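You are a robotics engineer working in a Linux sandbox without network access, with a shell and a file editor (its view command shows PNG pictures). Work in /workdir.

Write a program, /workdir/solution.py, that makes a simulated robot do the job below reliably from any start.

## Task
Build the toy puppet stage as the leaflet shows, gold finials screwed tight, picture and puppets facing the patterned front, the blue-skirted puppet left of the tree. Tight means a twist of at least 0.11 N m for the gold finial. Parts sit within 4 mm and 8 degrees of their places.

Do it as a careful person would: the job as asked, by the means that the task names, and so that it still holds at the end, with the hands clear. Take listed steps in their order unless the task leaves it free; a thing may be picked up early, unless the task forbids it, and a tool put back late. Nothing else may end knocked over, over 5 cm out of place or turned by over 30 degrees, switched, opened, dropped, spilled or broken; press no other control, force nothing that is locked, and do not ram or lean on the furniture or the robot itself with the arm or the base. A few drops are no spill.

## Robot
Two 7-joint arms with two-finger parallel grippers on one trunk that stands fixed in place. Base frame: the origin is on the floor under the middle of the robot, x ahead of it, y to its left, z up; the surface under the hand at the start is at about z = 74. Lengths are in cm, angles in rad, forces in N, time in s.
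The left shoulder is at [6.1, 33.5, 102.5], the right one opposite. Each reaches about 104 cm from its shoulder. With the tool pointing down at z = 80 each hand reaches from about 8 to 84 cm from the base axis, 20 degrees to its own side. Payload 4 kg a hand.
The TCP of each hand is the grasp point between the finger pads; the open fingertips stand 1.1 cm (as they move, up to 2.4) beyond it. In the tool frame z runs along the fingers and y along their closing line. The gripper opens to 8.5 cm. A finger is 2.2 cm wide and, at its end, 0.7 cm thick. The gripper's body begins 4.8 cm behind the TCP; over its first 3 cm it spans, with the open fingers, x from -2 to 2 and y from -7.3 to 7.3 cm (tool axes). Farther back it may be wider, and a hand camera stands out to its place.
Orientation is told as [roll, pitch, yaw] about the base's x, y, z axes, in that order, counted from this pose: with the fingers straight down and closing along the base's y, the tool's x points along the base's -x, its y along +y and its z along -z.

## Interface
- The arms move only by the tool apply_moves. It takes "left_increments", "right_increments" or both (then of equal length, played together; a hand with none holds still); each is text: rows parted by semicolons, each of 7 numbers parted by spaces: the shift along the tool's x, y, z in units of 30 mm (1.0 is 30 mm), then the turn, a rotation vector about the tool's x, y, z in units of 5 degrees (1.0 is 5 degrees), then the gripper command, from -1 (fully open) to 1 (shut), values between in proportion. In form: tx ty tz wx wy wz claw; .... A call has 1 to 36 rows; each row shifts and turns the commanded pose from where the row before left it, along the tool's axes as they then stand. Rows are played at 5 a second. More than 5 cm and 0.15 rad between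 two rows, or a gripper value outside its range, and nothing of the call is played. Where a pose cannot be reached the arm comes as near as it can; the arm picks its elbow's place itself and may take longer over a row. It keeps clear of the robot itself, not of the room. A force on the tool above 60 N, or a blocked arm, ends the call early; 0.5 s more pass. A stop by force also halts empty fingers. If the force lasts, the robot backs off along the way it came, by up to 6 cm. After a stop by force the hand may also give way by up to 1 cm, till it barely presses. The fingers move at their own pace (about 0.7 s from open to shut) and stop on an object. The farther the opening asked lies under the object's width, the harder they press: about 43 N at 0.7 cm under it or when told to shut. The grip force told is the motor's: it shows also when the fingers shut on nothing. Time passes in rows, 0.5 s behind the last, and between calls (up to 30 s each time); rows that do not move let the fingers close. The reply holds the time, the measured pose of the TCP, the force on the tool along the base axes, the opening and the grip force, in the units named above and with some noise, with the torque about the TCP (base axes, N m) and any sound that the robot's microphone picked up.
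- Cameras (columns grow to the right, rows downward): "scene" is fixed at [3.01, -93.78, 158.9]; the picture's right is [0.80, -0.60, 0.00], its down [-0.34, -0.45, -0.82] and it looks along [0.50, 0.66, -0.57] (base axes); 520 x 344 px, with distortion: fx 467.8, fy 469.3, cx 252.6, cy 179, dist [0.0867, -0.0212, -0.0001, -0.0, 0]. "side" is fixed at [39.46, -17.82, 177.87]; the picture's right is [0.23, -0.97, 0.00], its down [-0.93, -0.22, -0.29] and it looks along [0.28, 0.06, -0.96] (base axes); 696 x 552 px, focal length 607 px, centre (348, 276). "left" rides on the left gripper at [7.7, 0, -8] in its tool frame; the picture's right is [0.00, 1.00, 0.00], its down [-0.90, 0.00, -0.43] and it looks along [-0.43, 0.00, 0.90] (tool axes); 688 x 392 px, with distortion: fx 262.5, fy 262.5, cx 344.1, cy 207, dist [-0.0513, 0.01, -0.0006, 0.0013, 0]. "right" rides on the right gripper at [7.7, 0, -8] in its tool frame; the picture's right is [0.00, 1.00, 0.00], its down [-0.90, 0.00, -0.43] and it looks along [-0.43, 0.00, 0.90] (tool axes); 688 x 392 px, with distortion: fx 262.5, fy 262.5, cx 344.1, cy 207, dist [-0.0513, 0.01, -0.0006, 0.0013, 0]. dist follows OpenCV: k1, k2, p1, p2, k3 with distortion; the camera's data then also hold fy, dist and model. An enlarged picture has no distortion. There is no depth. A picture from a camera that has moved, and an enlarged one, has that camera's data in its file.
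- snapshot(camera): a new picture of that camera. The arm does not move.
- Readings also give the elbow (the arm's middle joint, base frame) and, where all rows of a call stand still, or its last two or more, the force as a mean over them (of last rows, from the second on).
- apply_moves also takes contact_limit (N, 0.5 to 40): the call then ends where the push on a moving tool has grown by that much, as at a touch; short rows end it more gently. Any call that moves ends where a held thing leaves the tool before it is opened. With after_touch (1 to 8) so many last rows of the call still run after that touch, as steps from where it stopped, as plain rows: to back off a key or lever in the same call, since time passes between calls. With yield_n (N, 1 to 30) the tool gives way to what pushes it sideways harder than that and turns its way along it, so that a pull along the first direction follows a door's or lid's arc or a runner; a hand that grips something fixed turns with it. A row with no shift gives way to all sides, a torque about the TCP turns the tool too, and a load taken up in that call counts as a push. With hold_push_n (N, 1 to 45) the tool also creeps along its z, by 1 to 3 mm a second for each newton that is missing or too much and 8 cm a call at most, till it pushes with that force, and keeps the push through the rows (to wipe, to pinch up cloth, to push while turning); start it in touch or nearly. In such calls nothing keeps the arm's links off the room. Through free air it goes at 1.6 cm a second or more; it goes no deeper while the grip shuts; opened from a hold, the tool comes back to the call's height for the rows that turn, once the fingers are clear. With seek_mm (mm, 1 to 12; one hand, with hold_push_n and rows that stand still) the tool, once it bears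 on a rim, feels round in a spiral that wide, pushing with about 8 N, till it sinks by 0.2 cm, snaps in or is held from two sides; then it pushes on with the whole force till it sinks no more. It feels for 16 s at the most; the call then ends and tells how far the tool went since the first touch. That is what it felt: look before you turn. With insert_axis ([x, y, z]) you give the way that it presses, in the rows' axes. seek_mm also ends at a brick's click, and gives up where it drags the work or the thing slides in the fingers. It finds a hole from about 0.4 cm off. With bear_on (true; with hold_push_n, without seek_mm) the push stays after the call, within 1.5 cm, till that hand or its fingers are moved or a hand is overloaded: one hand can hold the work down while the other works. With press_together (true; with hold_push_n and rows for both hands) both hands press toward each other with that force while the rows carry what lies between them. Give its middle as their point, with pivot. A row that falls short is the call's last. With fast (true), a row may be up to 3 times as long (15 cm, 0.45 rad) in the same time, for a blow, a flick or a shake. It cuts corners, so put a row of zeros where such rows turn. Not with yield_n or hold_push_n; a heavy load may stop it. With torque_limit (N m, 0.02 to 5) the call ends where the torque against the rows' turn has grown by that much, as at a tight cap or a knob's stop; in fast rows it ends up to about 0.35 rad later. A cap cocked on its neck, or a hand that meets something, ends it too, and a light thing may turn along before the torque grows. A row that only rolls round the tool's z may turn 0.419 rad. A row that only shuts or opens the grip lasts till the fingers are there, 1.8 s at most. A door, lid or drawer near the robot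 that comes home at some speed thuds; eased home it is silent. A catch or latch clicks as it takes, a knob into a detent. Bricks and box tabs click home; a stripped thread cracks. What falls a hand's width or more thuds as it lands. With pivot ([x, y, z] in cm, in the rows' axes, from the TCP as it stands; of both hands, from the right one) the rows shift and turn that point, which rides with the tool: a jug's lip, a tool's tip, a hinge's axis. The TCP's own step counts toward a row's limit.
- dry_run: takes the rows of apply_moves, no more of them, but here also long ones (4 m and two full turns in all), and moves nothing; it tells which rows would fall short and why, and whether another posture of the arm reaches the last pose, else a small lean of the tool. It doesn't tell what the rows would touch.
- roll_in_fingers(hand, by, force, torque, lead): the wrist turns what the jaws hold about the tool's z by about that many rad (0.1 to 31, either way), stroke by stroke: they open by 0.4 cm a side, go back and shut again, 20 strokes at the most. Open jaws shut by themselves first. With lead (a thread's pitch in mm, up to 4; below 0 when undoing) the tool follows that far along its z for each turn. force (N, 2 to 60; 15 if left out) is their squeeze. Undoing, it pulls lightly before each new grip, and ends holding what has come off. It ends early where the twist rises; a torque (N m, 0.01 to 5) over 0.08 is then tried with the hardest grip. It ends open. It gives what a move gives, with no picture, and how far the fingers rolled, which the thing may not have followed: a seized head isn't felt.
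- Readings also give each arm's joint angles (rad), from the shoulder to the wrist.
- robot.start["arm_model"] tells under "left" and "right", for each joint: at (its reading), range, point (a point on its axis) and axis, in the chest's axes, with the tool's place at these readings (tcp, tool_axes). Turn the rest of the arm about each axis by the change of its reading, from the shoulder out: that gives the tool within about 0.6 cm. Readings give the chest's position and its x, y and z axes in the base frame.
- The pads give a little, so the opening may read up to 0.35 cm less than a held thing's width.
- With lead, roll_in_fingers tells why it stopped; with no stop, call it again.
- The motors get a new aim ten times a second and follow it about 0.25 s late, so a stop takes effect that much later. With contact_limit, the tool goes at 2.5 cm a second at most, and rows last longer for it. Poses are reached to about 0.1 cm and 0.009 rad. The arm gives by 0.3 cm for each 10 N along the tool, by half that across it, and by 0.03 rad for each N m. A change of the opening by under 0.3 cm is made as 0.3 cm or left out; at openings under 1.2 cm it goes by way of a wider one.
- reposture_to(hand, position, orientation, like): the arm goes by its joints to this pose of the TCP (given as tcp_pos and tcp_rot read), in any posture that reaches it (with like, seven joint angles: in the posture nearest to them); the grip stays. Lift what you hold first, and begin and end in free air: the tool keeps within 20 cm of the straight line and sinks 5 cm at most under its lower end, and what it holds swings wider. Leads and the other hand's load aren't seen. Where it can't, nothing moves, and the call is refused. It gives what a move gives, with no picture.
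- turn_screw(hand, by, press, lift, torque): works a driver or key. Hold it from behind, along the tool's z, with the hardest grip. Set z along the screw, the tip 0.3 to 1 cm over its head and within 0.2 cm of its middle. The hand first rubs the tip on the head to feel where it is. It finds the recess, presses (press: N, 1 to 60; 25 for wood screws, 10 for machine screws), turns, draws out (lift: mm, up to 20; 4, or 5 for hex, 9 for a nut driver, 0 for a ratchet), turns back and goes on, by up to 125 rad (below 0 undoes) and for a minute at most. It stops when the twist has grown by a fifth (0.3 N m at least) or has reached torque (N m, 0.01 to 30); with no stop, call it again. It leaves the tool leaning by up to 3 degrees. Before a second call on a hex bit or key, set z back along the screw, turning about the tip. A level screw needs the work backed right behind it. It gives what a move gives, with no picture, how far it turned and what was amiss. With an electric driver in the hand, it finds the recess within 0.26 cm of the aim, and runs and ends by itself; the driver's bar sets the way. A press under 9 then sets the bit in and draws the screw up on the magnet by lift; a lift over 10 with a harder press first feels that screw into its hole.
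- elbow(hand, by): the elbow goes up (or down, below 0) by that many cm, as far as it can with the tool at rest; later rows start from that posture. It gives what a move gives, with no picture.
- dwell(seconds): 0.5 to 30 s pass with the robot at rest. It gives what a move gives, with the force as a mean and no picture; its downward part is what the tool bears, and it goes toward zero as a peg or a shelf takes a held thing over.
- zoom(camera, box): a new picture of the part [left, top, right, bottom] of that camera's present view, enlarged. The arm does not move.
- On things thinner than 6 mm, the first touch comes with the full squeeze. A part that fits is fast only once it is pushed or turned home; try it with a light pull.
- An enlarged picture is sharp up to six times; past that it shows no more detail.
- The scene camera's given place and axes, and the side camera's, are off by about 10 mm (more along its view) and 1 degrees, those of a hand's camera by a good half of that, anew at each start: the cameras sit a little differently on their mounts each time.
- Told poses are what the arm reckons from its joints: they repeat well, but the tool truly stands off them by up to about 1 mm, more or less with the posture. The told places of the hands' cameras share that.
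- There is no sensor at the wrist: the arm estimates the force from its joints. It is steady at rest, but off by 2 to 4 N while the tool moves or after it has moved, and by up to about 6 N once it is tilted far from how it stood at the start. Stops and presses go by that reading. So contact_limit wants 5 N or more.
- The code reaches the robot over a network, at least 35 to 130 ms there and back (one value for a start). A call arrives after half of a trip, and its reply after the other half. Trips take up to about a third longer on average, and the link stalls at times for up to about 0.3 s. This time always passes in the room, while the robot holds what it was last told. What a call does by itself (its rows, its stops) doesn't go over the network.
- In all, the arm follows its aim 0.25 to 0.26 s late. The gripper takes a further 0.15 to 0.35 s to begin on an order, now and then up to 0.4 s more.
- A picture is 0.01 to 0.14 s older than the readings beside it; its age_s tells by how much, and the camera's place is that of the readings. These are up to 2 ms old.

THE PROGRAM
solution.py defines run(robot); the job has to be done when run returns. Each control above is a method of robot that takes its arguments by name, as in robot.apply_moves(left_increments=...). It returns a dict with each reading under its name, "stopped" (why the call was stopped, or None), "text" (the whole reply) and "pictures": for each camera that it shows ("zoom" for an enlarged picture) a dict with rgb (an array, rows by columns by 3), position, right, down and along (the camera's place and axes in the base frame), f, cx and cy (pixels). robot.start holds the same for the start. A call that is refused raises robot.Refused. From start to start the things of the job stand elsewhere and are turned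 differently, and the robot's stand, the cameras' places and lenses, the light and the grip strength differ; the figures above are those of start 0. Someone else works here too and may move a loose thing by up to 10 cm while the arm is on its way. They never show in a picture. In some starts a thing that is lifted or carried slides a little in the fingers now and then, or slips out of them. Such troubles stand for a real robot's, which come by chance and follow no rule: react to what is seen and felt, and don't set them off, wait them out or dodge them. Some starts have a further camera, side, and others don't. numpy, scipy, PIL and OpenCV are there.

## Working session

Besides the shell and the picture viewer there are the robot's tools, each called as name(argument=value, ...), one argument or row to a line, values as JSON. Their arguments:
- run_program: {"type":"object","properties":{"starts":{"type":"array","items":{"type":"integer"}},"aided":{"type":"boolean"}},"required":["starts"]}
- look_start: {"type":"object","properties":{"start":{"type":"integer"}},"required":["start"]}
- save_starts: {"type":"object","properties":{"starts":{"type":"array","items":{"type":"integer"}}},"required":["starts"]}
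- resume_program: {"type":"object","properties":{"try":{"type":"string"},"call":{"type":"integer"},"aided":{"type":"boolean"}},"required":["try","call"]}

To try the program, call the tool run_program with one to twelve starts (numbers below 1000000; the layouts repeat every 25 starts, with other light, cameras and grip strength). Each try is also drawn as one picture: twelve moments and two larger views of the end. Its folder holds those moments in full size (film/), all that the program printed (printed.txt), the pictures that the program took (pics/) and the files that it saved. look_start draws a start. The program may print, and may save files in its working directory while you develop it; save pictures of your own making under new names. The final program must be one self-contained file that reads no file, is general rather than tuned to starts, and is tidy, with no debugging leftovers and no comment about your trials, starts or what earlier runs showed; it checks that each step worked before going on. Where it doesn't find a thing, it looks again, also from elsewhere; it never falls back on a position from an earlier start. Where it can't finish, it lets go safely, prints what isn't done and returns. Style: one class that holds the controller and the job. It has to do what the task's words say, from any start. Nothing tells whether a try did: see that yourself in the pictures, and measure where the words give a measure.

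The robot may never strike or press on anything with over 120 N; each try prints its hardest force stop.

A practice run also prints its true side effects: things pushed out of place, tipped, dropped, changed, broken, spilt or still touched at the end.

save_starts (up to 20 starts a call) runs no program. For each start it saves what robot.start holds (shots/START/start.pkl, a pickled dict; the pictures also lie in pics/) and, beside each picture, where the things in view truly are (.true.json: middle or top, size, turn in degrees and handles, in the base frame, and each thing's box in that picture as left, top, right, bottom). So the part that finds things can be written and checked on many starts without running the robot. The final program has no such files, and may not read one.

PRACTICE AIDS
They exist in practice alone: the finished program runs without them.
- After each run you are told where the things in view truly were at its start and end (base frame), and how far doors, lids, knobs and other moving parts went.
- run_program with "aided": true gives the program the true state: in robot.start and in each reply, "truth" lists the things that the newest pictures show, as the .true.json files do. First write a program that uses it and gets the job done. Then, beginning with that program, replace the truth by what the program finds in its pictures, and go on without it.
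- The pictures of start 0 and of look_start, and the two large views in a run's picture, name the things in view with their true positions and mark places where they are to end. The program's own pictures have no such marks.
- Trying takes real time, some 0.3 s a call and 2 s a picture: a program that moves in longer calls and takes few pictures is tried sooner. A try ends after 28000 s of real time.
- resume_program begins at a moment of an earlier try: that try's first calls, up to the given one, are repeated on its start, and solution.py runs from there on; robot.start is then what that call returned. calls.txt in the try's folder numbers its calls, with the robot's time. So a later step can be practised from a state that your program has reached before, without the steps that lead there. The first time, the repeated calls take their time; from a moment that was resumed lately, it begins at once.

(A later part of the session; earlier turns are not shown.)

View /workdir/work/m.png

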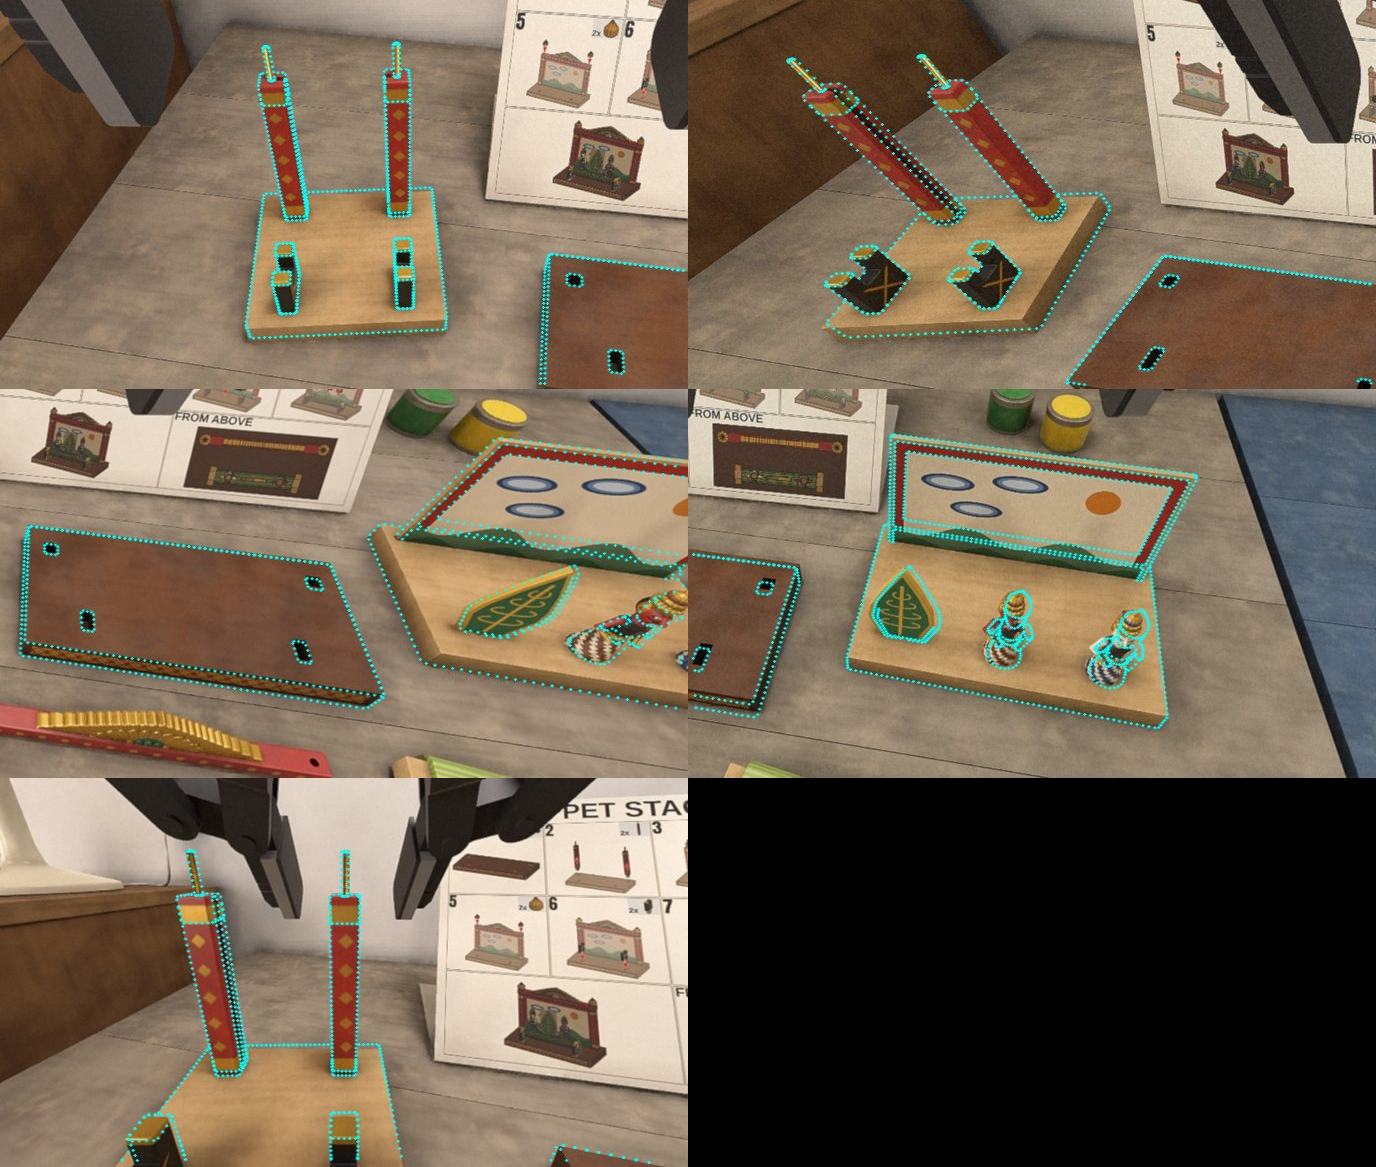

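View /workdir/work/m2.png

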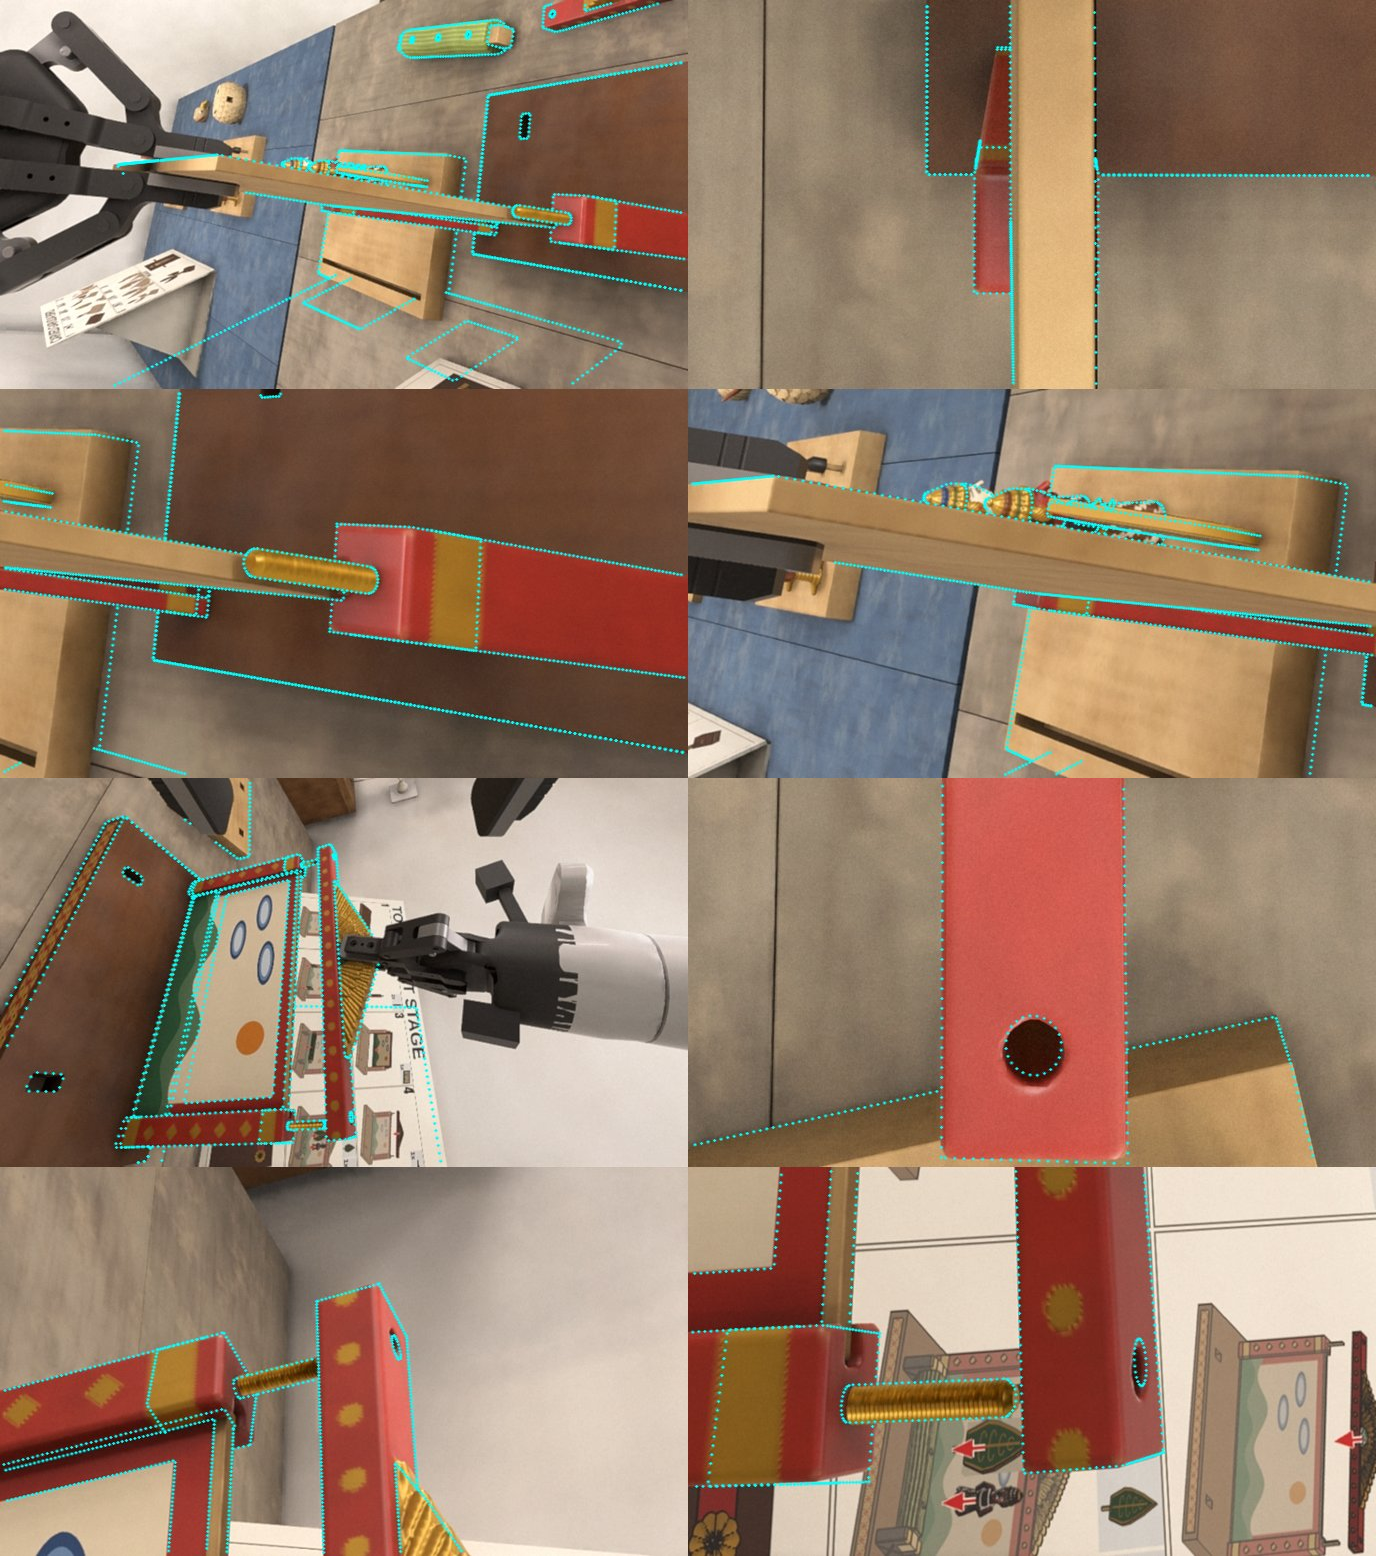

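```bash
cd /workdir/work; wc -l src/*.py; cat src/a_geometry.py src/b_kit.py
```

```text
  193 src/a_geometry.py
  117 src/b_kit.py
  318 src/c_seeing.py
  179 src/d_arm.py
  107 src/e_plan.py
  723 src/f_job.py
 1637 total
"""Builds the toy puppet stage in the order of its leaflet.

Every part is modelled as a few coloured convex pieces. A colour template finds a part in the
hand cameras' pictures and a fit of its outline measures it. While one hand holds a part over
its place, the other looks at both from two sides, so that only their offset has to be right.

Lengths are in cm. Poses are 4 x 4 matrices. A part's x points to its back, y to the left, z up.
"""
import itertools
from types import SimpleNamespace as Record

import cv2
import numpy as np
from numpy.linalg import inv, norm
from scipy.spatial import ConvexHull
from scipy.spatial.transform import Rotation

HANDS = ("left", "right")
OTHER = {"left": "right", "right": "left"}
X, Y, Z = np.eye(3)
TOOL_DOWN = np.diag([-1.0, 1.0, -1.0])
TABLE_Z = 74.0


# ---------------------------------------------------------------------------------- poses

def turn(vector):
    return cv2.Rodrigues(np.asarray(vector, float))[0]


def turn_of(matrix):
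    sine = (matrix[[2, 0, 1], [1, 2, 0]] - matrix[[1, 2, 0], [2, 0, 1]]) / 2
    cosine = (np.trace(matrix[:3, :3]) - 1) / 2
    if cosine < -0.99:
        return Rotation.from_matrix(matrix[:3, :3]).as_rotvec()
    return unit(sine) * np.arctan2(norm(sine), cosine)


def unit(vectors):
    return vectors / (norm(vectors, axis=-1, keepdims=True) + 1e-12)


def pose(position=(0, 0, 0), rotation=np.eye(3)):
    result = np.eye(4)
    result[:3, :3], result[:3, 3] = rotation, position
    return result


def shifted(frame, offset):
    return pose(offset) @ frame


def place(frame, points):
    return np.asarray(points, float) @ frame[:3, :3].T + frame[:3, 3]


def about(point, vector):
    """The motion that turns by a rotation vector about a point."""
    rotation = turn(vector)
    return pose(point - rotation @ point, rotation)


def between(first, second, share):
    step = turn_of(first[:3, :3].T @ second[:3, :3])
    return pose(first[:3, 3] + share * (second[:3, 3] - first[:3, 3]),
                first[:3, :3] @ turn(share * step))


def apart(first, second):
    """The distance and the angle between poses."""
    cosine = (np.sum(first[..., :3, :3] * second[..., :3, :3], axis=(-1, -2)) - 1) / 2
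    return norm(first[..., :3, 3] - second[..., :3, 3], axis=-1), np.arccos(np.clip(cosine, -1, 1))


def line(first, second, step=1.5, twist=0.07):
    """Poses on the straight way from one pose to another, without the first."""
    length, angle = apart(first, second)
    count = int(max(length / step, angle / twist)) + 1
    return [between(first, second, (k + 1) / count) for k in range(count)]


def heading(frame):
    return np.arctan2(frame[1, 0] - frame[0, 1], frame[0, 0] + frame[1, 1])


def upright(frame):
    return pose(frame[:3, 3], turn(heading(frame) * Z))


def spaced(reach, step):
    count = int(round(reach / step))
    return np.arange(-count, count + 1) * step


def grid(*axes):
    return np.stack(np.meshgrid(*axes, indexing="ij"), -1).reshape(-1, len(axes)).astype(float)


# --------------------------------------------------------------------------------- shapes

def block(x, y, z):
    """Corners of a box; a single number is a half width."""
    return grid(*[(-side, side) if np.isscalar(side) else side for side in (x, y, z)])


def lathe(profile, squash=1.0, shift=(0, 0, 0), count=16):
    """A body of revolution about z from (radius, height) pairs."""
    angles = np.arange(count) * 2 * np.pi / count
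    ring = np.c_[squash * np.cos(angles), np.sin(angles), 0 * angles] * (1 + 3.3 / count ** 2)
    return np.vstack([radius * ring + height * Z for radius, height in profile]) + shift


def plate(x, outline):
    """A prism along x from the (y, z) outline of its left half."""
    return np.array([(depth, side * y, z) for depth in x for y, z in outline for side in (1, -1)])


def limb(start, end, radius):
    ring = lathe([(radius, 0)], count=8)
    return np.vstack([ring + start, ring + end])


def piece(colour, points, role="solid", rounding=(0, 0, 0)):
    """A convex piece: a solid, paint on one, or the mouth of a hole in that colour."""
    return Record(colour=colour, points=points, role=role, rounding=rounding)


def shape(pieces, grain, **traits):
    """Gathers the faces and edges of a part's pieces. grain is the size of its details."""
    faces, starts, edges = [], [], []
    for index, item in enumerate(pieces):
        hull = ConvexHull(item.points)
        _, distinct = np.unique(hull.equations.round(5) + 0.0, axis=0, return_index=True)
        starts.append(len(faces))
        faces.extend(hull.equations[distinct])
        for one, neighbours in enumerate(hull.neighbors):
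            for corner, two in enumerate(neighbours):
                if one < two and norm(hull.equations[one] - hull.equations[two]) > 1e-5:
                    ends = item.points[np.delete(hull.simplices[one], corner)]
                    edges.append(np.r_[ends.ravel(), hull.equations[[one, two]].ravel(), index])
    edges = np.array(edges)
    corners = np.vstack([item.points for item in pieces])
    low, high = corners.min(0), corners.max(0)
    skin = np.vstack([np.linspace(edge[:3], edge[3:6], int(norm(edge[:3] - edge[3:6]) / 1.2) + 2)
                      for edge in edges])
    return Record(
        skin=skin[np.unique((skin / 0.7).round(), axis=0, return_index=True)[1]],
        faces=np.array(faces), starts=np.array(starts), ends=edges[:, :6].reshape(-1, 2, 3),
        sides=edges[:, 6:14].reshape(-1, 2, 4), owner=edges[:, 14].astype(int),
        colour=np.array([list(COLOURS).index(item.colour) for item in pieces]),
        hole=np.array([item.role == "hole" for item in pieces]),
        rounding=np.array([item.rounding for item in pieces]),
        low=np.array([item.points.min(0) for item in pieces]),
        high=np.array([item.points.max(0) for item in pieces]),
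        corners=corners[ConvexHull(corners).vertices], middle=(low + high) / 2,
        radius=norm(high - low) / 2, grain=grain, **traits)


def cast(form, origin, rays):
    """How far unit rays go before they meet a shape, and which piece they meet."""
    slope = rays @ form.faces[:, :3].T + 1e-12
    reach = -(form.faces[:, :3] @ origin + form.faces[:, 3]) / slope
    enter = np.maximum.reduceat(np.where(slope < 0, reach, -np.inf), form.starts, axis=1)
    leave = np.minimum.reduceat(np.where(slope > 0, reach, np.inf), form.starts, axis=1)
    enter[(enter > leave) | (enter < 0)] = np.inf
    return enter.min(1), enter.argmin(1)


def distance(form, points):
    """A close lower bound of the points' distances from a shape."""
    heights = points @ form.faces[:, :3].T + form.faces[:, 3]
    by_faces = np.maximum.reduceat(heights, form.starts, axis=1)
    outside = np.maximum(form.low - points[:, None], points[:, None] - form.high)
    by_boxes = norm(np.maximum(outside, 0), axis=2)
    return np.where(by_faces > 0, np.maximum(by_faces, by_boxes), by_faces).min(1)


# log(red / green), log(green / blue) and log(brightness) against the table: means, spreads
COLOURS = {
    "red": ((0.75, 0.08, -0.45), (0.22, 0.18, 0.6)),
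    "gold": ((0.17, 0.67, -0.2), (0.08, 0.22, 0.6)),
    "wood": ((0.12, 0.25, -0.05), (0.055, 0.09, 0.65)),
    "brown": ((0.235, 0.13, -0.45), (0.065, 0.08, 0.55)),
    "umber": ((0.3, 0.33, -0.9), (0.1, 0.15, 0.55)),
    "black": ((0.05, 0.05, -1.2), (0.1, 0.16, 0.35)),
    "green": ((-0.33, 0.28, -0.65), (0.14, 0.13, 0.55)),
    "lime": ((-0.18, 0.37, 0.15), (0.06, 0.14, 0.55)),
    "cream": ((0.0, 0.05, 0.35), (0.04, 0.06, 0.28)),
    "blue": ((-0.14, -0.28, -0.4), (0.09, 0.12, 0.5)),
    "paper": ((-0.06, -0.08, 0.65), (0.06, 0.09, 0.19)),
    "ink": ((0.15, 0.03, -0.65), (0.09, 0.1, 0.35)),
}
TONE, SPREAD = np.array(list(COLOURS.values()), np.float32).transpose(1, 0, 2)
# ------------------------------------------------------------------------------------ kit

FILM = 0.004
ROUND, ROUND_SIDES = (0.1, 0.1, 0.1), (0.1, 0.1, 0)
SIDES = (1, -1)
POST_AT = (4.2, 12.5)
TRESTLE_AT = (-3.8, 9.2)
FIGURE_STEP = 5.75
BOARD_HEIGHT = {"floor": 2.4, "post holder": 2.2, "figure holder": 2.2}


def floor_shape():
    sockets = [block(a, b, (0, 2 * FILM)) + (at[0], side * at[1], 0) for side in SIDES
               for at, a, b in ((POST_AT, 0.65, 0.65), (TRESTLE_AT, 1.05, 0.55))]
    return shape([piece("umber", block(7, 14.8, (-2.4, 0))),
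                  piece("brown", block(7, 14.8, (0, FILM)))]
                 + [piece("brown", mouth, "hole") for mouth in sockets], 1.2, turns=24)


def holder_shape(depth, width):
    return shape([piece("wood", block(depth / 2, width / 2, (-2.2, 0)))], 1.2, turns=24)


def leaflet_shape():
    lean = pose(0.6 * Z, turn(np.radians(29) * Y))
    prints = [block((-FILM, 0), y, z) for y, z in (((-17.3, -2.9), (1.55, 8.35)),
                                                   ((6.7, 13.5), (2.8, 9)))]
    return shape([piece("paper", place(lean, block((0, 0.3), 21, (0, 29.8))))]
                 + [piece("ink", place(lean, patch)) for patch in prints], 1.5, turns=36)


def post_shape():
    bands = [piece("gold", block(1 + FILM, 1 + FILM, z), rounding=ROUND_SIDES)
             for z in ((0.55, 1.75), (13.25, 14.45))]
    return shape([piece("red", block(1, 1, (0, 15)), rounding=ROUND),
                  piece("wood", block(0.6, 0.6, (-1.7, 0))),
                  piece("gold", lathe([(0.24, 15), (0.24, 17.7), (0.16, 17.8)], count=12)),
                  piece("red", block(0.32, (1, 1 + 2 * FILM), (0.1, 14.9)), "hole"), *bands],
                 0.4, turns=12)


def backdrop_shape():
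    board = plate((-0.25, 0.25), [(11.75, 0), (12.05, 0.3), (12.05, 14.8)])
    under, over = (-0.25 - FILM, -0.25), (-0.25 - 2 * FILM, -0.25)
    return shape([piece("wood", board),
                  piece("red", block(under, 11.67, (4.0, 14.55))),
                  piece("cream", block(over, 10.7, (5.2, 13.6))),
                  piece("green", block(over, 11.67, (0.27, 3.6)))], 0.6, turns=48)


def gable_shape():
    crest = plate((-0.65, 0.65), [(8.6, 1.6), (7.4, 2.25), (0.2, 5.4)])
    holes = [piece("red", lathe([(0.3, 1.6), (0.3, 1.6 + FILM)], shift=(0, side * POST_AT[1], 0),
                                count=12), "hole") for side in SIDES]
    return shape([piece("red", block(1, 13.7, (0, 1.6)), rounding=ROUND), piece("gold", crest),
                  *holes], 0.6, turns=48)


def finial_shape():
    body = lathe([(1.08, 0), (1.28, 0.22), (1.28, 1.6), (0.17, 2.9)])
    return shape([piece("gold", body)], 0.3, turns=1)


def trestle_shape():
    horns = [block(sorted((side * 0.95, side * 2.2)), 0.7, (0, 4.2)) for side in SIDES]
    caps = [block(sorted((side * (0.95 - FILM), side * (2.2 + FILM))), 0.7 + FILM,
                  (3.9, 4.2 + FILM)) for side in SIDES]
    return shape([piece("black", block(2.2, 0.7, (0, 2.4)), rounding=ROUND),
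                  piece("wood", block(1, 0.5, (-1.7, 0)))]
                 + [piece("black", horn, rounding=ROUND) for horn in horns]
                 + [piece("gold", cap, rounding=ROUND) for cap in caps], 0.35, turns=16)


def trunk_shape():
    angles = np.linspace(-1, 1, 9) * np.arcsin(1.4 / 1.65)
    body = np.array([(side * 1.65 * np.cos(a), y, 1.65 * np.sin(a))
                     for side in SIDES for a in angles for y in (-8.45, 8.45)])
    ends = [piece("wood", block(0.9, sorted((side * 8.45, side * 9.9)), 0.9), rounding=[0.06] * 3)
            for side in SIDES]
    holes = [piece("lime", lathe([(0.34, 1.4), (0.34, 1.4 + FILM)], shift=k * FIGURE_STEP * Y,
                                 count=12), "hole") for k in (-1, 0, 1)]
    return shape([piece("lime", body), *ends, *holes], 0.6, turns=36)


def pin():
    return piece("gold", lathe([(0.18, -1.77), (0.3, -1.6), (0.3, 0)], count=12))


def puppet_shape(skirt, skin):
    arms = []
    for side in SIDES:
        elbow = (0, side * 1.52, 3.25)
        arms += [piece(skin, limb((0, side * 1.1, 4.6), elbow, 0.28)),
                 piece("gold", limb(elbow, (-0.9, side * 0.75, 2.75), 0.22))]
    return shape([piece(skirt, lathe([(1.38, 0), (0.86, 2.85)], count=12)),
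                  piece("gold", lathe([(0.83, 2.85), (0.83, 3.25)], count=12)),
                  piece("black", lathe([(0.8, 3.25), (1, 4.4), (0.55, 4.9)], 0.78, count=12)),
                  piece(skin, lathe([(0.5, 4.9), (0.85, 6.1), (0.88, 6.9)], 1.1, count=12)),
                  piece("gold", lathe([(0.92, 6.9), (0.85, 7.7), (0.2, 8.8)], count=12)),
                  pin(), *arms], 0.35, turns=12)


def tree_shape():
    rim = [(1.7, 0), (2.8, 2.7), (2.6, 4.2), (0.85, 8.0), (0.02, 9.4)]
    leaf = [(1.47, 0.25), (2.42, 2.8), (2.27, 4.1), (0.6, 7.9), (0.02, 8.9)]
    return shape([piece("gold", plate((-0.3, 0.3), rim)),
                  piece("green", plate((-0.3 - FILM, 0.3 + FILM), leaf)), pin()], 0.4, turns=16)


SHAPES = {
    "floor": floor_shape(), "post holder": holder_shape(16, 17),
    "figure holder": holder_shape(15.5, 26), "leaflet": leaflet_shape(),
    "post": post_shape(), "backdrop": backdrop_shape(),
    "gable": gable_shape(), "finial": finial_shape(), "trestle": trestle_shape(),
    "trunk": trunk_shape(), "tree": tree_shape(), "blue puppet": puppet_shape("blue", "cream"),
    "red puppet": puppet_shape("brown", "red"),
}
```

```bash
cd /workdir/work; cat src/c_seeing.py
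```

```text
# --------------------------------------------------------------------------------- seeing

def tones(colours):
    logs = np.log(colours + 0.06)
    return np.stack([logs[..., 0] - logs[..., 1], logs[..., 1] - logs[..., 2], logs.mean(-1)], -1)


def likeness(tone, colour):
    """From 0 to 1: how well tones suit a colour."""
    misfit = (((tone - TONE[colour]) / SPREAD[colour]) ** 2).sum(-1)
    return 1 / (1 + (misfit / 3.5) ** 3)


def camera_of(picture):
    axes = np.transpose([picture["right"], picture["down"], picture["along"]])
    return pose(picture["position"], Rotation.from_matrix(axes).as_matrix())


def project(view, points):
    """Column, row and depth of points in a picture."""
    local = (points - view.pose[:3, 3]) @ view.pose[:3, :3]
    depth = local[..., 2]
    scale = view.f / np.maximum(depth, 0.5)
    return local[..., 0] * scale + view.cx, local[..., 1] * scale + view.cy, depth


def rays_of(view, columns, rows):
    local = np.c_[(columns - view.cx) / view.f, (rows - view.cy) / view.f, np.ones(len(rows))]
    return unit(local) @ view.pose[:3, :3].T


def pixels(view, points):
    """The pixels that points fall on, and whether the picture shows them past the robot."""
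    column, row, depth = project(view, points)
    height, width = view.cover.shape
    inside = (column > 3) & (column < width - 4) & (row > 3) & (row < height - 4) & (depth > 2)
    row, column = (np.where(inside, value + 0.5, 0).astype(int) for value in (row, column))
    return row, column, inside & (view.cover[row, column] > depth)


def table_grey(view, rgb):
    """The bare table's colour, which all colours in that camera's pictures are taken against."""
    row, column, seen = pixels(view, grid(np.arange(52, 80), np.arange(-50, 35), [TABLE_Z]))
    colours = np.float64(rgb[row[seen], column[seen]])
    tint = np.ptp(np.log(colours + 10), axis=1)
    return np.median(colours[tint <= np.median(tint)], 0)


def ball_depth(eye, rays, balls):
    """How far rays go before they meet one of the robot's balls."""
    centres, radii = np.float32(balls[:, :3] - eye), np.float32(balls[:, 3] * 1.1 + 0.1)
    span, middle = norm(centres, axis=1), unit(rays.mean(0))
    cone = np.arccos(np.clip((rays @ middle).min(), -1, 1))
    near = (span > radii + 1.2) & (np.arccos(np.clip(unit(centres) @ middle, -1, 1))
                                   < cone + 1.6 * radii / span)
    along = np.float32(rays) @ centres[near].T
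    met = (along > 0) & (along ** 2 > (span ** 2 - radii ** 2)[near])
    return np.where(met, along, np.inf).min(1, initial=np.inf)


def robot_cover(view, balls, size):
    """The depth at which the robot's own links block each pixel."""
    rows, columns = (np.arange(2, side, 5) for side in size)
    rays = rays_of(view, *grid(rows, columns).T[::-1])
    depth = ball_depth(view.pose[:3, 3], rays, balls) * (rays @ view.pose[:3, 2])
    return cv2.resize(np.float32(depth.reshape(len(rows), -1)), size[::-1],
                      interpolation=cv2.INTER_NEAREST)


def colour_maps(view):
    if view.maps is None:
        tone = tones(cv2.GaussianBlur(view.image, (0, 0), 0.7))
        view.maps = np.array([likeness(tone, k) for k in range(len(COLOURS))], np.float16)
    return view.maps


def template(form, frame, view, level=None, count=160):
    """Points of a part's look from a camera: in its colours within, not in them just outside.

    Whatever lies under the height `level` is taken as hidden in a socket.
    """
    eye = view.pose[:3, 3]
    ahead = unit(place(frame, form.middle) - eye)
    across = unit(np.cross(ahead, Z + 0.01 * X))
    lens = Record(pose=pose(eye, np.c_[across, np.cross(ahead, across), ahead]), cx=0, cy=0,
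                  f=norm(place(frame, form.middle) - eye) / form.grain)
    column, row, _ = project(lens, place(frame, form.corners))
    axes = [np.arange(max(v.min(), -45) - 1.5, min(v.max(), 45) + 2) for v in (column, row)]
    size = [len(axis) for axis in axes]
    rays = rays_of(lens, *grid(*axes).T)
    depth, hit = cast(form, place(inv(frame), eye), rays @ frame[:3, :3])
    inside = np.isfinite(depth)
    depth[~inside] = 0
    if level is not None:
        inside &= eye[2] + rays[:, 2] * depth > level
    colour = np.where(inside, form.colour[hit] + 1, 0)
    near_colour, near_depth = (
        cv2.dilate((value * inside).astype(np.float32).reshape(size), np.ones((3, 3))).ravel()
        for value in (colour, depth))
    colour = np.where(inside, colour, near_colour).astype(int) - 1
    inner = inside & ~form.hole[hit]
    weight = np.where(inner, np.maximum(np.bincount(colour[inner], minlength=len(COLOURS)),
                                        10)[colour] ** -0.4, 0)
    ring = ~inside & (colour >= 0)
    weight = weight / (weight.sum() + 1e-9) - 0.7 * ring / max(ring.sum(), 1)
    order = np.lexsort((np.random.default_rng(0).random(len(weight)), weight))
    total = np.cumsum(np.abs(weight[order]))
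    picked = order[np.searchsorted(total, (np.arange(count) + 0.5) / count * total[-1])]
    points = eye + rays[picked] * np.where(inside, depth, near_depth)[picked, None]
    return Record(points=place(inv(frame), points), colour=colour[picked],
                  weight=np.sign(weight[picked]) * total[-1] / count)


def copies(frame, offsets):
    frames = np.repeat(frame[None], len(offsets), 0)
    frames[:, :3, 3] += offsets
    return frames


def agreement(views, templates, frames):
    """How well the pictures bear out each of several poses of a part: about 0 to 1."""
    score, shown = 0, 0
    for view, look in zip(views, templates):
        points = look.points @ frames[:, :3, :3].transpose(0, 2, 1) + frames[:, None, :3, 3]
        row, column, seen = pixels(view, points)
        score = score + (colour_maps(view)[look.colour, row, column] * seen) @ look.weight
        shown = shown + seen @ np.maximum(look.weight, 0)
    return score / np.maximum(shown, 0.6)


def match(form, views, frames, shifts, axis, level=None):
    """The best pose among `frames` moved by `shifts`, refined by turning about `axis`."""
    def best_of(templates, trials):
        scores = agreement(views, templates, trials)
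        return scores.max(), trials[scores.argmax()]

    def looks(frame):
        return [template(form, frame, view, level) for view in views]

    first = unit(np.cross(axis, [0.6, 0.48, 0.64]))
    nearby = grid(spaced(2, 1), spaced(2, 1)) @ [first, np.cross(axis, first)]
    found = sorted((best_of(looks(frame), copies(frame, shifts)) for frame in frames),
                   key=lambda entry: -entry[0])[:3]
    for k, (score, frame) in enumerate(found):
        for step in (0.7 * form.grain, 0.3 * form.grain):
            twists = spaced(2, 1) * step / form.radius * 1.5
            trials = [copies(about(place(frame, form.middle), twist * axis) @ frame,
                             nearby * step) for twist in twists]
            score, frame = best_of(looks(frame), np.vstack(trials))
        found[k] = score, frame
    return max(found, key=lambda entry: entry[0])


def likely_places(form, views, rest, places, count):
    """The few of many places, each with a turn, that look most like a part resting there."""
    middle, yaws = places.mean(0), np.linspace(0, 2 * np.pi, form.turns, endpoint=False)
    frames = [pose(middle, turn(yaw * Z)) @ rest for yaw in yaws]
    heat = np.array([agreement(views, [template(form, frame, view, None, 50) for view in views],
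                               copies(frame, places - middle)) for frame in frames])
    peaks = []
    for _ in range(count):
        k, best = np.unravel_index(heat.argmax(), heat.shape)
        peaks.append(shifted(frames[k], places[best] - middle))
        heat[:, norm(places - places[best], axis=1) < 4 + 0.3 * form.radius] = -9
    return peaks


def blocked(eye, points, parts, margin=0.2):
    """Which points a camera cannot see for the parts in front of them."""
    reach, rays = norm(points - eye, axis=1), unit(points - eye)
    hidden = np.zeros(len(points), bool)
    for part in parts:
        near = norm(np.cross(rays, place(part.pose, part.form.middle) - eye), axis=1)
        near = near < part.form.radius
        if near.any():
            depth, _ = cast(part.form, place(inv(part.pose), eye), rays[near] @ part.pose[:3, :3])
            hidden[near] |= depth < reach[near] - margin
    return hidden


def outline(part, view, parts):
    """Visible points of a part's outline, with the outward normal and inner colour of each."""
    form, eye = part.form, place(inv(part.pose), view.pose[:3, 3])
    facing = form.sides[..., :3] @ eye + form.sides[..., 3] > 0
    edges = np.flatnonzero(facing[:, 0] != facing[:, 1])
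    start, span = form.ends[edges, 0], form.ends[edges, 1] - form.ends[edges, 0]
    spacing = max(0.1, 5 * norm(eye - form.middle) / view.f)
    counts = np.ceil(norm(span, axis=1) / spacing).astype(int)
    of = np.repeat(np.arange(len(edges)), counts)
    share = (np.arange(len(of)) - (np.cumsum(counts) - counts)[of] + 0.5) / counts[of]
    points, owner = start[of] + share[:, None] * span[of], form.owner[edges][of]
    length = norm(np.cross(span[of], unit(points - eye)), axis=1) / counts[of]
    normal = unit(np.cross(span[of], points - eye))
    normal *= np.sign((normal * form.sides[edges, :, :3].sum(1)[of]).sum(1))[:, None]
    rounded = np.abs(normal) * form.rounding[owner]
    points -= normal * (rounded.sum(1) - norm(rounded, axis=1))[:, None]
    normal[form.hole[owner]] *= -1
    keep = np.flatnonzero(pixels(view, place(part.pose, points))[2] & (length > 0.02))
    keep = keep[~blocked(view.pose[:3, 3], place(part.pose, points[keep]), parts)]
    depth, beside = cast(form, eye, unit(points[keep] + 0.07 * normal[keep] - eye))
    seam = np.isfinite(depth) & (form.colour[beside] == form.colour[owner[keep]])
    keep = keep[~seam | form.hole[owner[keep]] | form.hole[beside]]
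    return Record(points=place(part.pose, points[keep]), length=length[keep],
                  normal=normal[keep] @ part.pose[:3, :3].T, colour=form.colour[owner[keep]])


def find_edges(view, edge, reach):
    """Adds to each outline point the offsets and strengths of the three best edges near it."""
    column, row, depth = project(view, edge.points)
    normal = edge.normal @ view.pose[:3, :2]
    scale = view.f / (depth * norm(normal, axis=1))
    step = max(0.6, reach * np.median(scale) / 16)
    normal, offsets = unit(normal), spaced(20, 1) * step
    image = cv2.GaussianBlur(view.image, (0, 0), max(0.7, 0.6 * step))
    profile = 0
    for aside in (-2, 0, 2):
        at = [centre[:, None] + normal[:, k, None] * offsets + sign * aside * normal[:, 1 - k, None]
              for k, centre, sign in ((0, column, 1), (1, row, -1))]
        profile = profile + cv2.remap(image, *np.float32(at), cv2.INTER_LINEAR,
                                      borderMode=cv2.BORDER_REPLICATE) / 3
    slope = norm(profile[:, 2:] - profile[:, :-2], axis=2) / (profile[:, 1:-1].mean(2) + 0.3)
    like = likeness(tones(profile), edge.colour[:, None])
    before, peak, after = slope[:, 1:-3], slope[:, 2:-2], slope[:, 3:-1]
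    strength = np.tanh(peak / 0.25) * (0.1 + like[:, :-6]) * (1 - 0.6 * like[:, 6:])
    strength *= (peak > before) & (peak >= after)
    where = offsets[3:-3] + step * (after - before) / (2 * (2 * peak - before - after) + 1e-9)
    best = np.argsort(-strength, axis=1)[:, :3]
    edge.strength = np.take_along_axis(strength, best, 1)
    edge.offset = np.take_along_axis(where, best, 1) / scale[:, None] * (edge.strength > 0)
    edge.noise = np.hypot(0.02, 0.7 / scale)


def leverage(frame, edge):
    """How outline points move along their normals with a small motion of a frame."""
    arms = np.cross(edge.points - frame[:3, 3], edge.normal)
    return np.c_[edge.normal @ frame[:3, :3], arms @ frame[:3, :3]]


def nudge(step):
    return pose(step[:3], turn(step[3:]))


def in_view(part, view):
    column, row, depth = project(view, place(part.pose, part.form.middle))
    height, width = view.cover.shape
    margin = 1.5 * part.form.radius * view.f / max(depth - part.form.radius, 1)
    return -margin < column < width + margin and -margin < row < height + margin


def fit(freedoms, views, parts, reaches=(0.45, 0.18), mounts=None):
    """Moves parts so that their outlines lie on the pictures' edges.

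    `freedoms` holds (group, frame, spreads): how far a group of parts may move together along
    and about the frame's axes. Each picture may be a little off by itself; with `mounts`, the
    cameras' places on the hands are fitted too. A part's `fit` tells how much of its visible
    outline was found, and its `seen` how long that outline is.
    """
    groups, frames, spreads = (list(column) for column in zip(*freedoms))
    member = {part.name: [any(other is part for other in group) for group in groups]
              for part in parts}
    moving = [part for part in parts if any(member[part.name])]
    spreads += [(0.08,) * 3 + (0.0015,) * 3] * len(views)
    spreads += [(0.7,) * 3 + (0.015,) * 3] * (2 if mounts else 0)
    stiffness = np.ravel(spreads) ** -2.0
    moved = np.zeros(len(stiffness))
    for part in moving:
        part.fit = part.seen = 0.0
    for reach in reaches:
        edges = []
        for (v, view), (p, part) in itertools.product(enumerate(views), enumerate(moving)):
            edge = outline(part, view, parts) if in_view(part, view) else None
            if edge and len(edge.points):
                find_edges(view, edge, reach)
                slopes = np.zeros((len(edge.points), len(spreads), 6))
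                for g in np.flatnonzero(member[part.name]):
                    slopes[:, g] = leverage(frames[g], edge)
                slopes[:, len(groups) + v] = -leverage(view.pose, edge)
                if mounts:
                    slopes[:, HANDS.index(view.hand) - 2] = slopes[:, len(groups) + v]
                edges.append((slopes.reshape(len(slopes), -1), edge.offset, edge.strength,
                              edge.noise, edge.length, np.full(len(slopes), p)))
        if not edges:
            return
        slopes, offset, strength, noise, length, owner = map(np.concatenate, zip(*edges))
        step = np.zeros(len(stiffness))
        for blur in np.r_[reach * 0.6 * 0.72 ** np.arange(8), 0, 0]:
            width = np.hypot(blur, 1.5 * noise)[:, None]
            odds = strength * np.exp(-0.5 * ((offset - (slopes @ step)[:, None]) / width) ** 2)
            found = odds.sum(1) / (odds.sum(1) + 0.1)
            target = (odds * offset).sum(1) / (odds.sum(1) + 1e-12)
            weighted = slopes.T * (found * length * 2 / (noise ** 2 + (blur / 3) ** 2))
            step = np.linalg.solve(weighted @ slopes + np.diag(stiffness),
                                   weighted @ target - stiffness * moved)
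        moved += step
        steps = step.reshape(-1, 6)
        for g, group in enumerate(groups):
            change = frames[g] @ nudge(steps[g]) @ inv(frames[g])
            frames[g] = change @ frames[g]
            for part in group:
                part.pose = change @ part.pose
        for p, part in enumerate(moving):
            part.seen = length[owner == p].sum()
            part.fit = (found * length)[owner == p].sum() / (part.seen + 1)
        for v, view in enumerate(views):
            shared = steps[HANDS.index(view.hand) - 2] if mounts else 0
            view.pose = view.pose @ nudge(steps[len(groups) + v] + shared)
        for k, hand in enumerate(HANDS if mounts else ()):
            mounts[hand] = mounts[hand] @ nudge(steps[k - 2])


def trial(part, frame, spreads, views, parts, reaches):
    """A copy of a part, fitted from a guessed pose and given a score by outline and colours."""
    guess = Record(**{**vars(part), "pose": frame})
    others = [item for item in parts if item is not part]
    fit([([guess], *spreads)], [Record(**vars(view)) for view in views], others + [guess], reaches)
    looks = [template(part.form, guess.pose, view) for view in views]
    guess.score = guess.fit + agreement(views, looks, guess.pose[None])[0]
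    return guess
```

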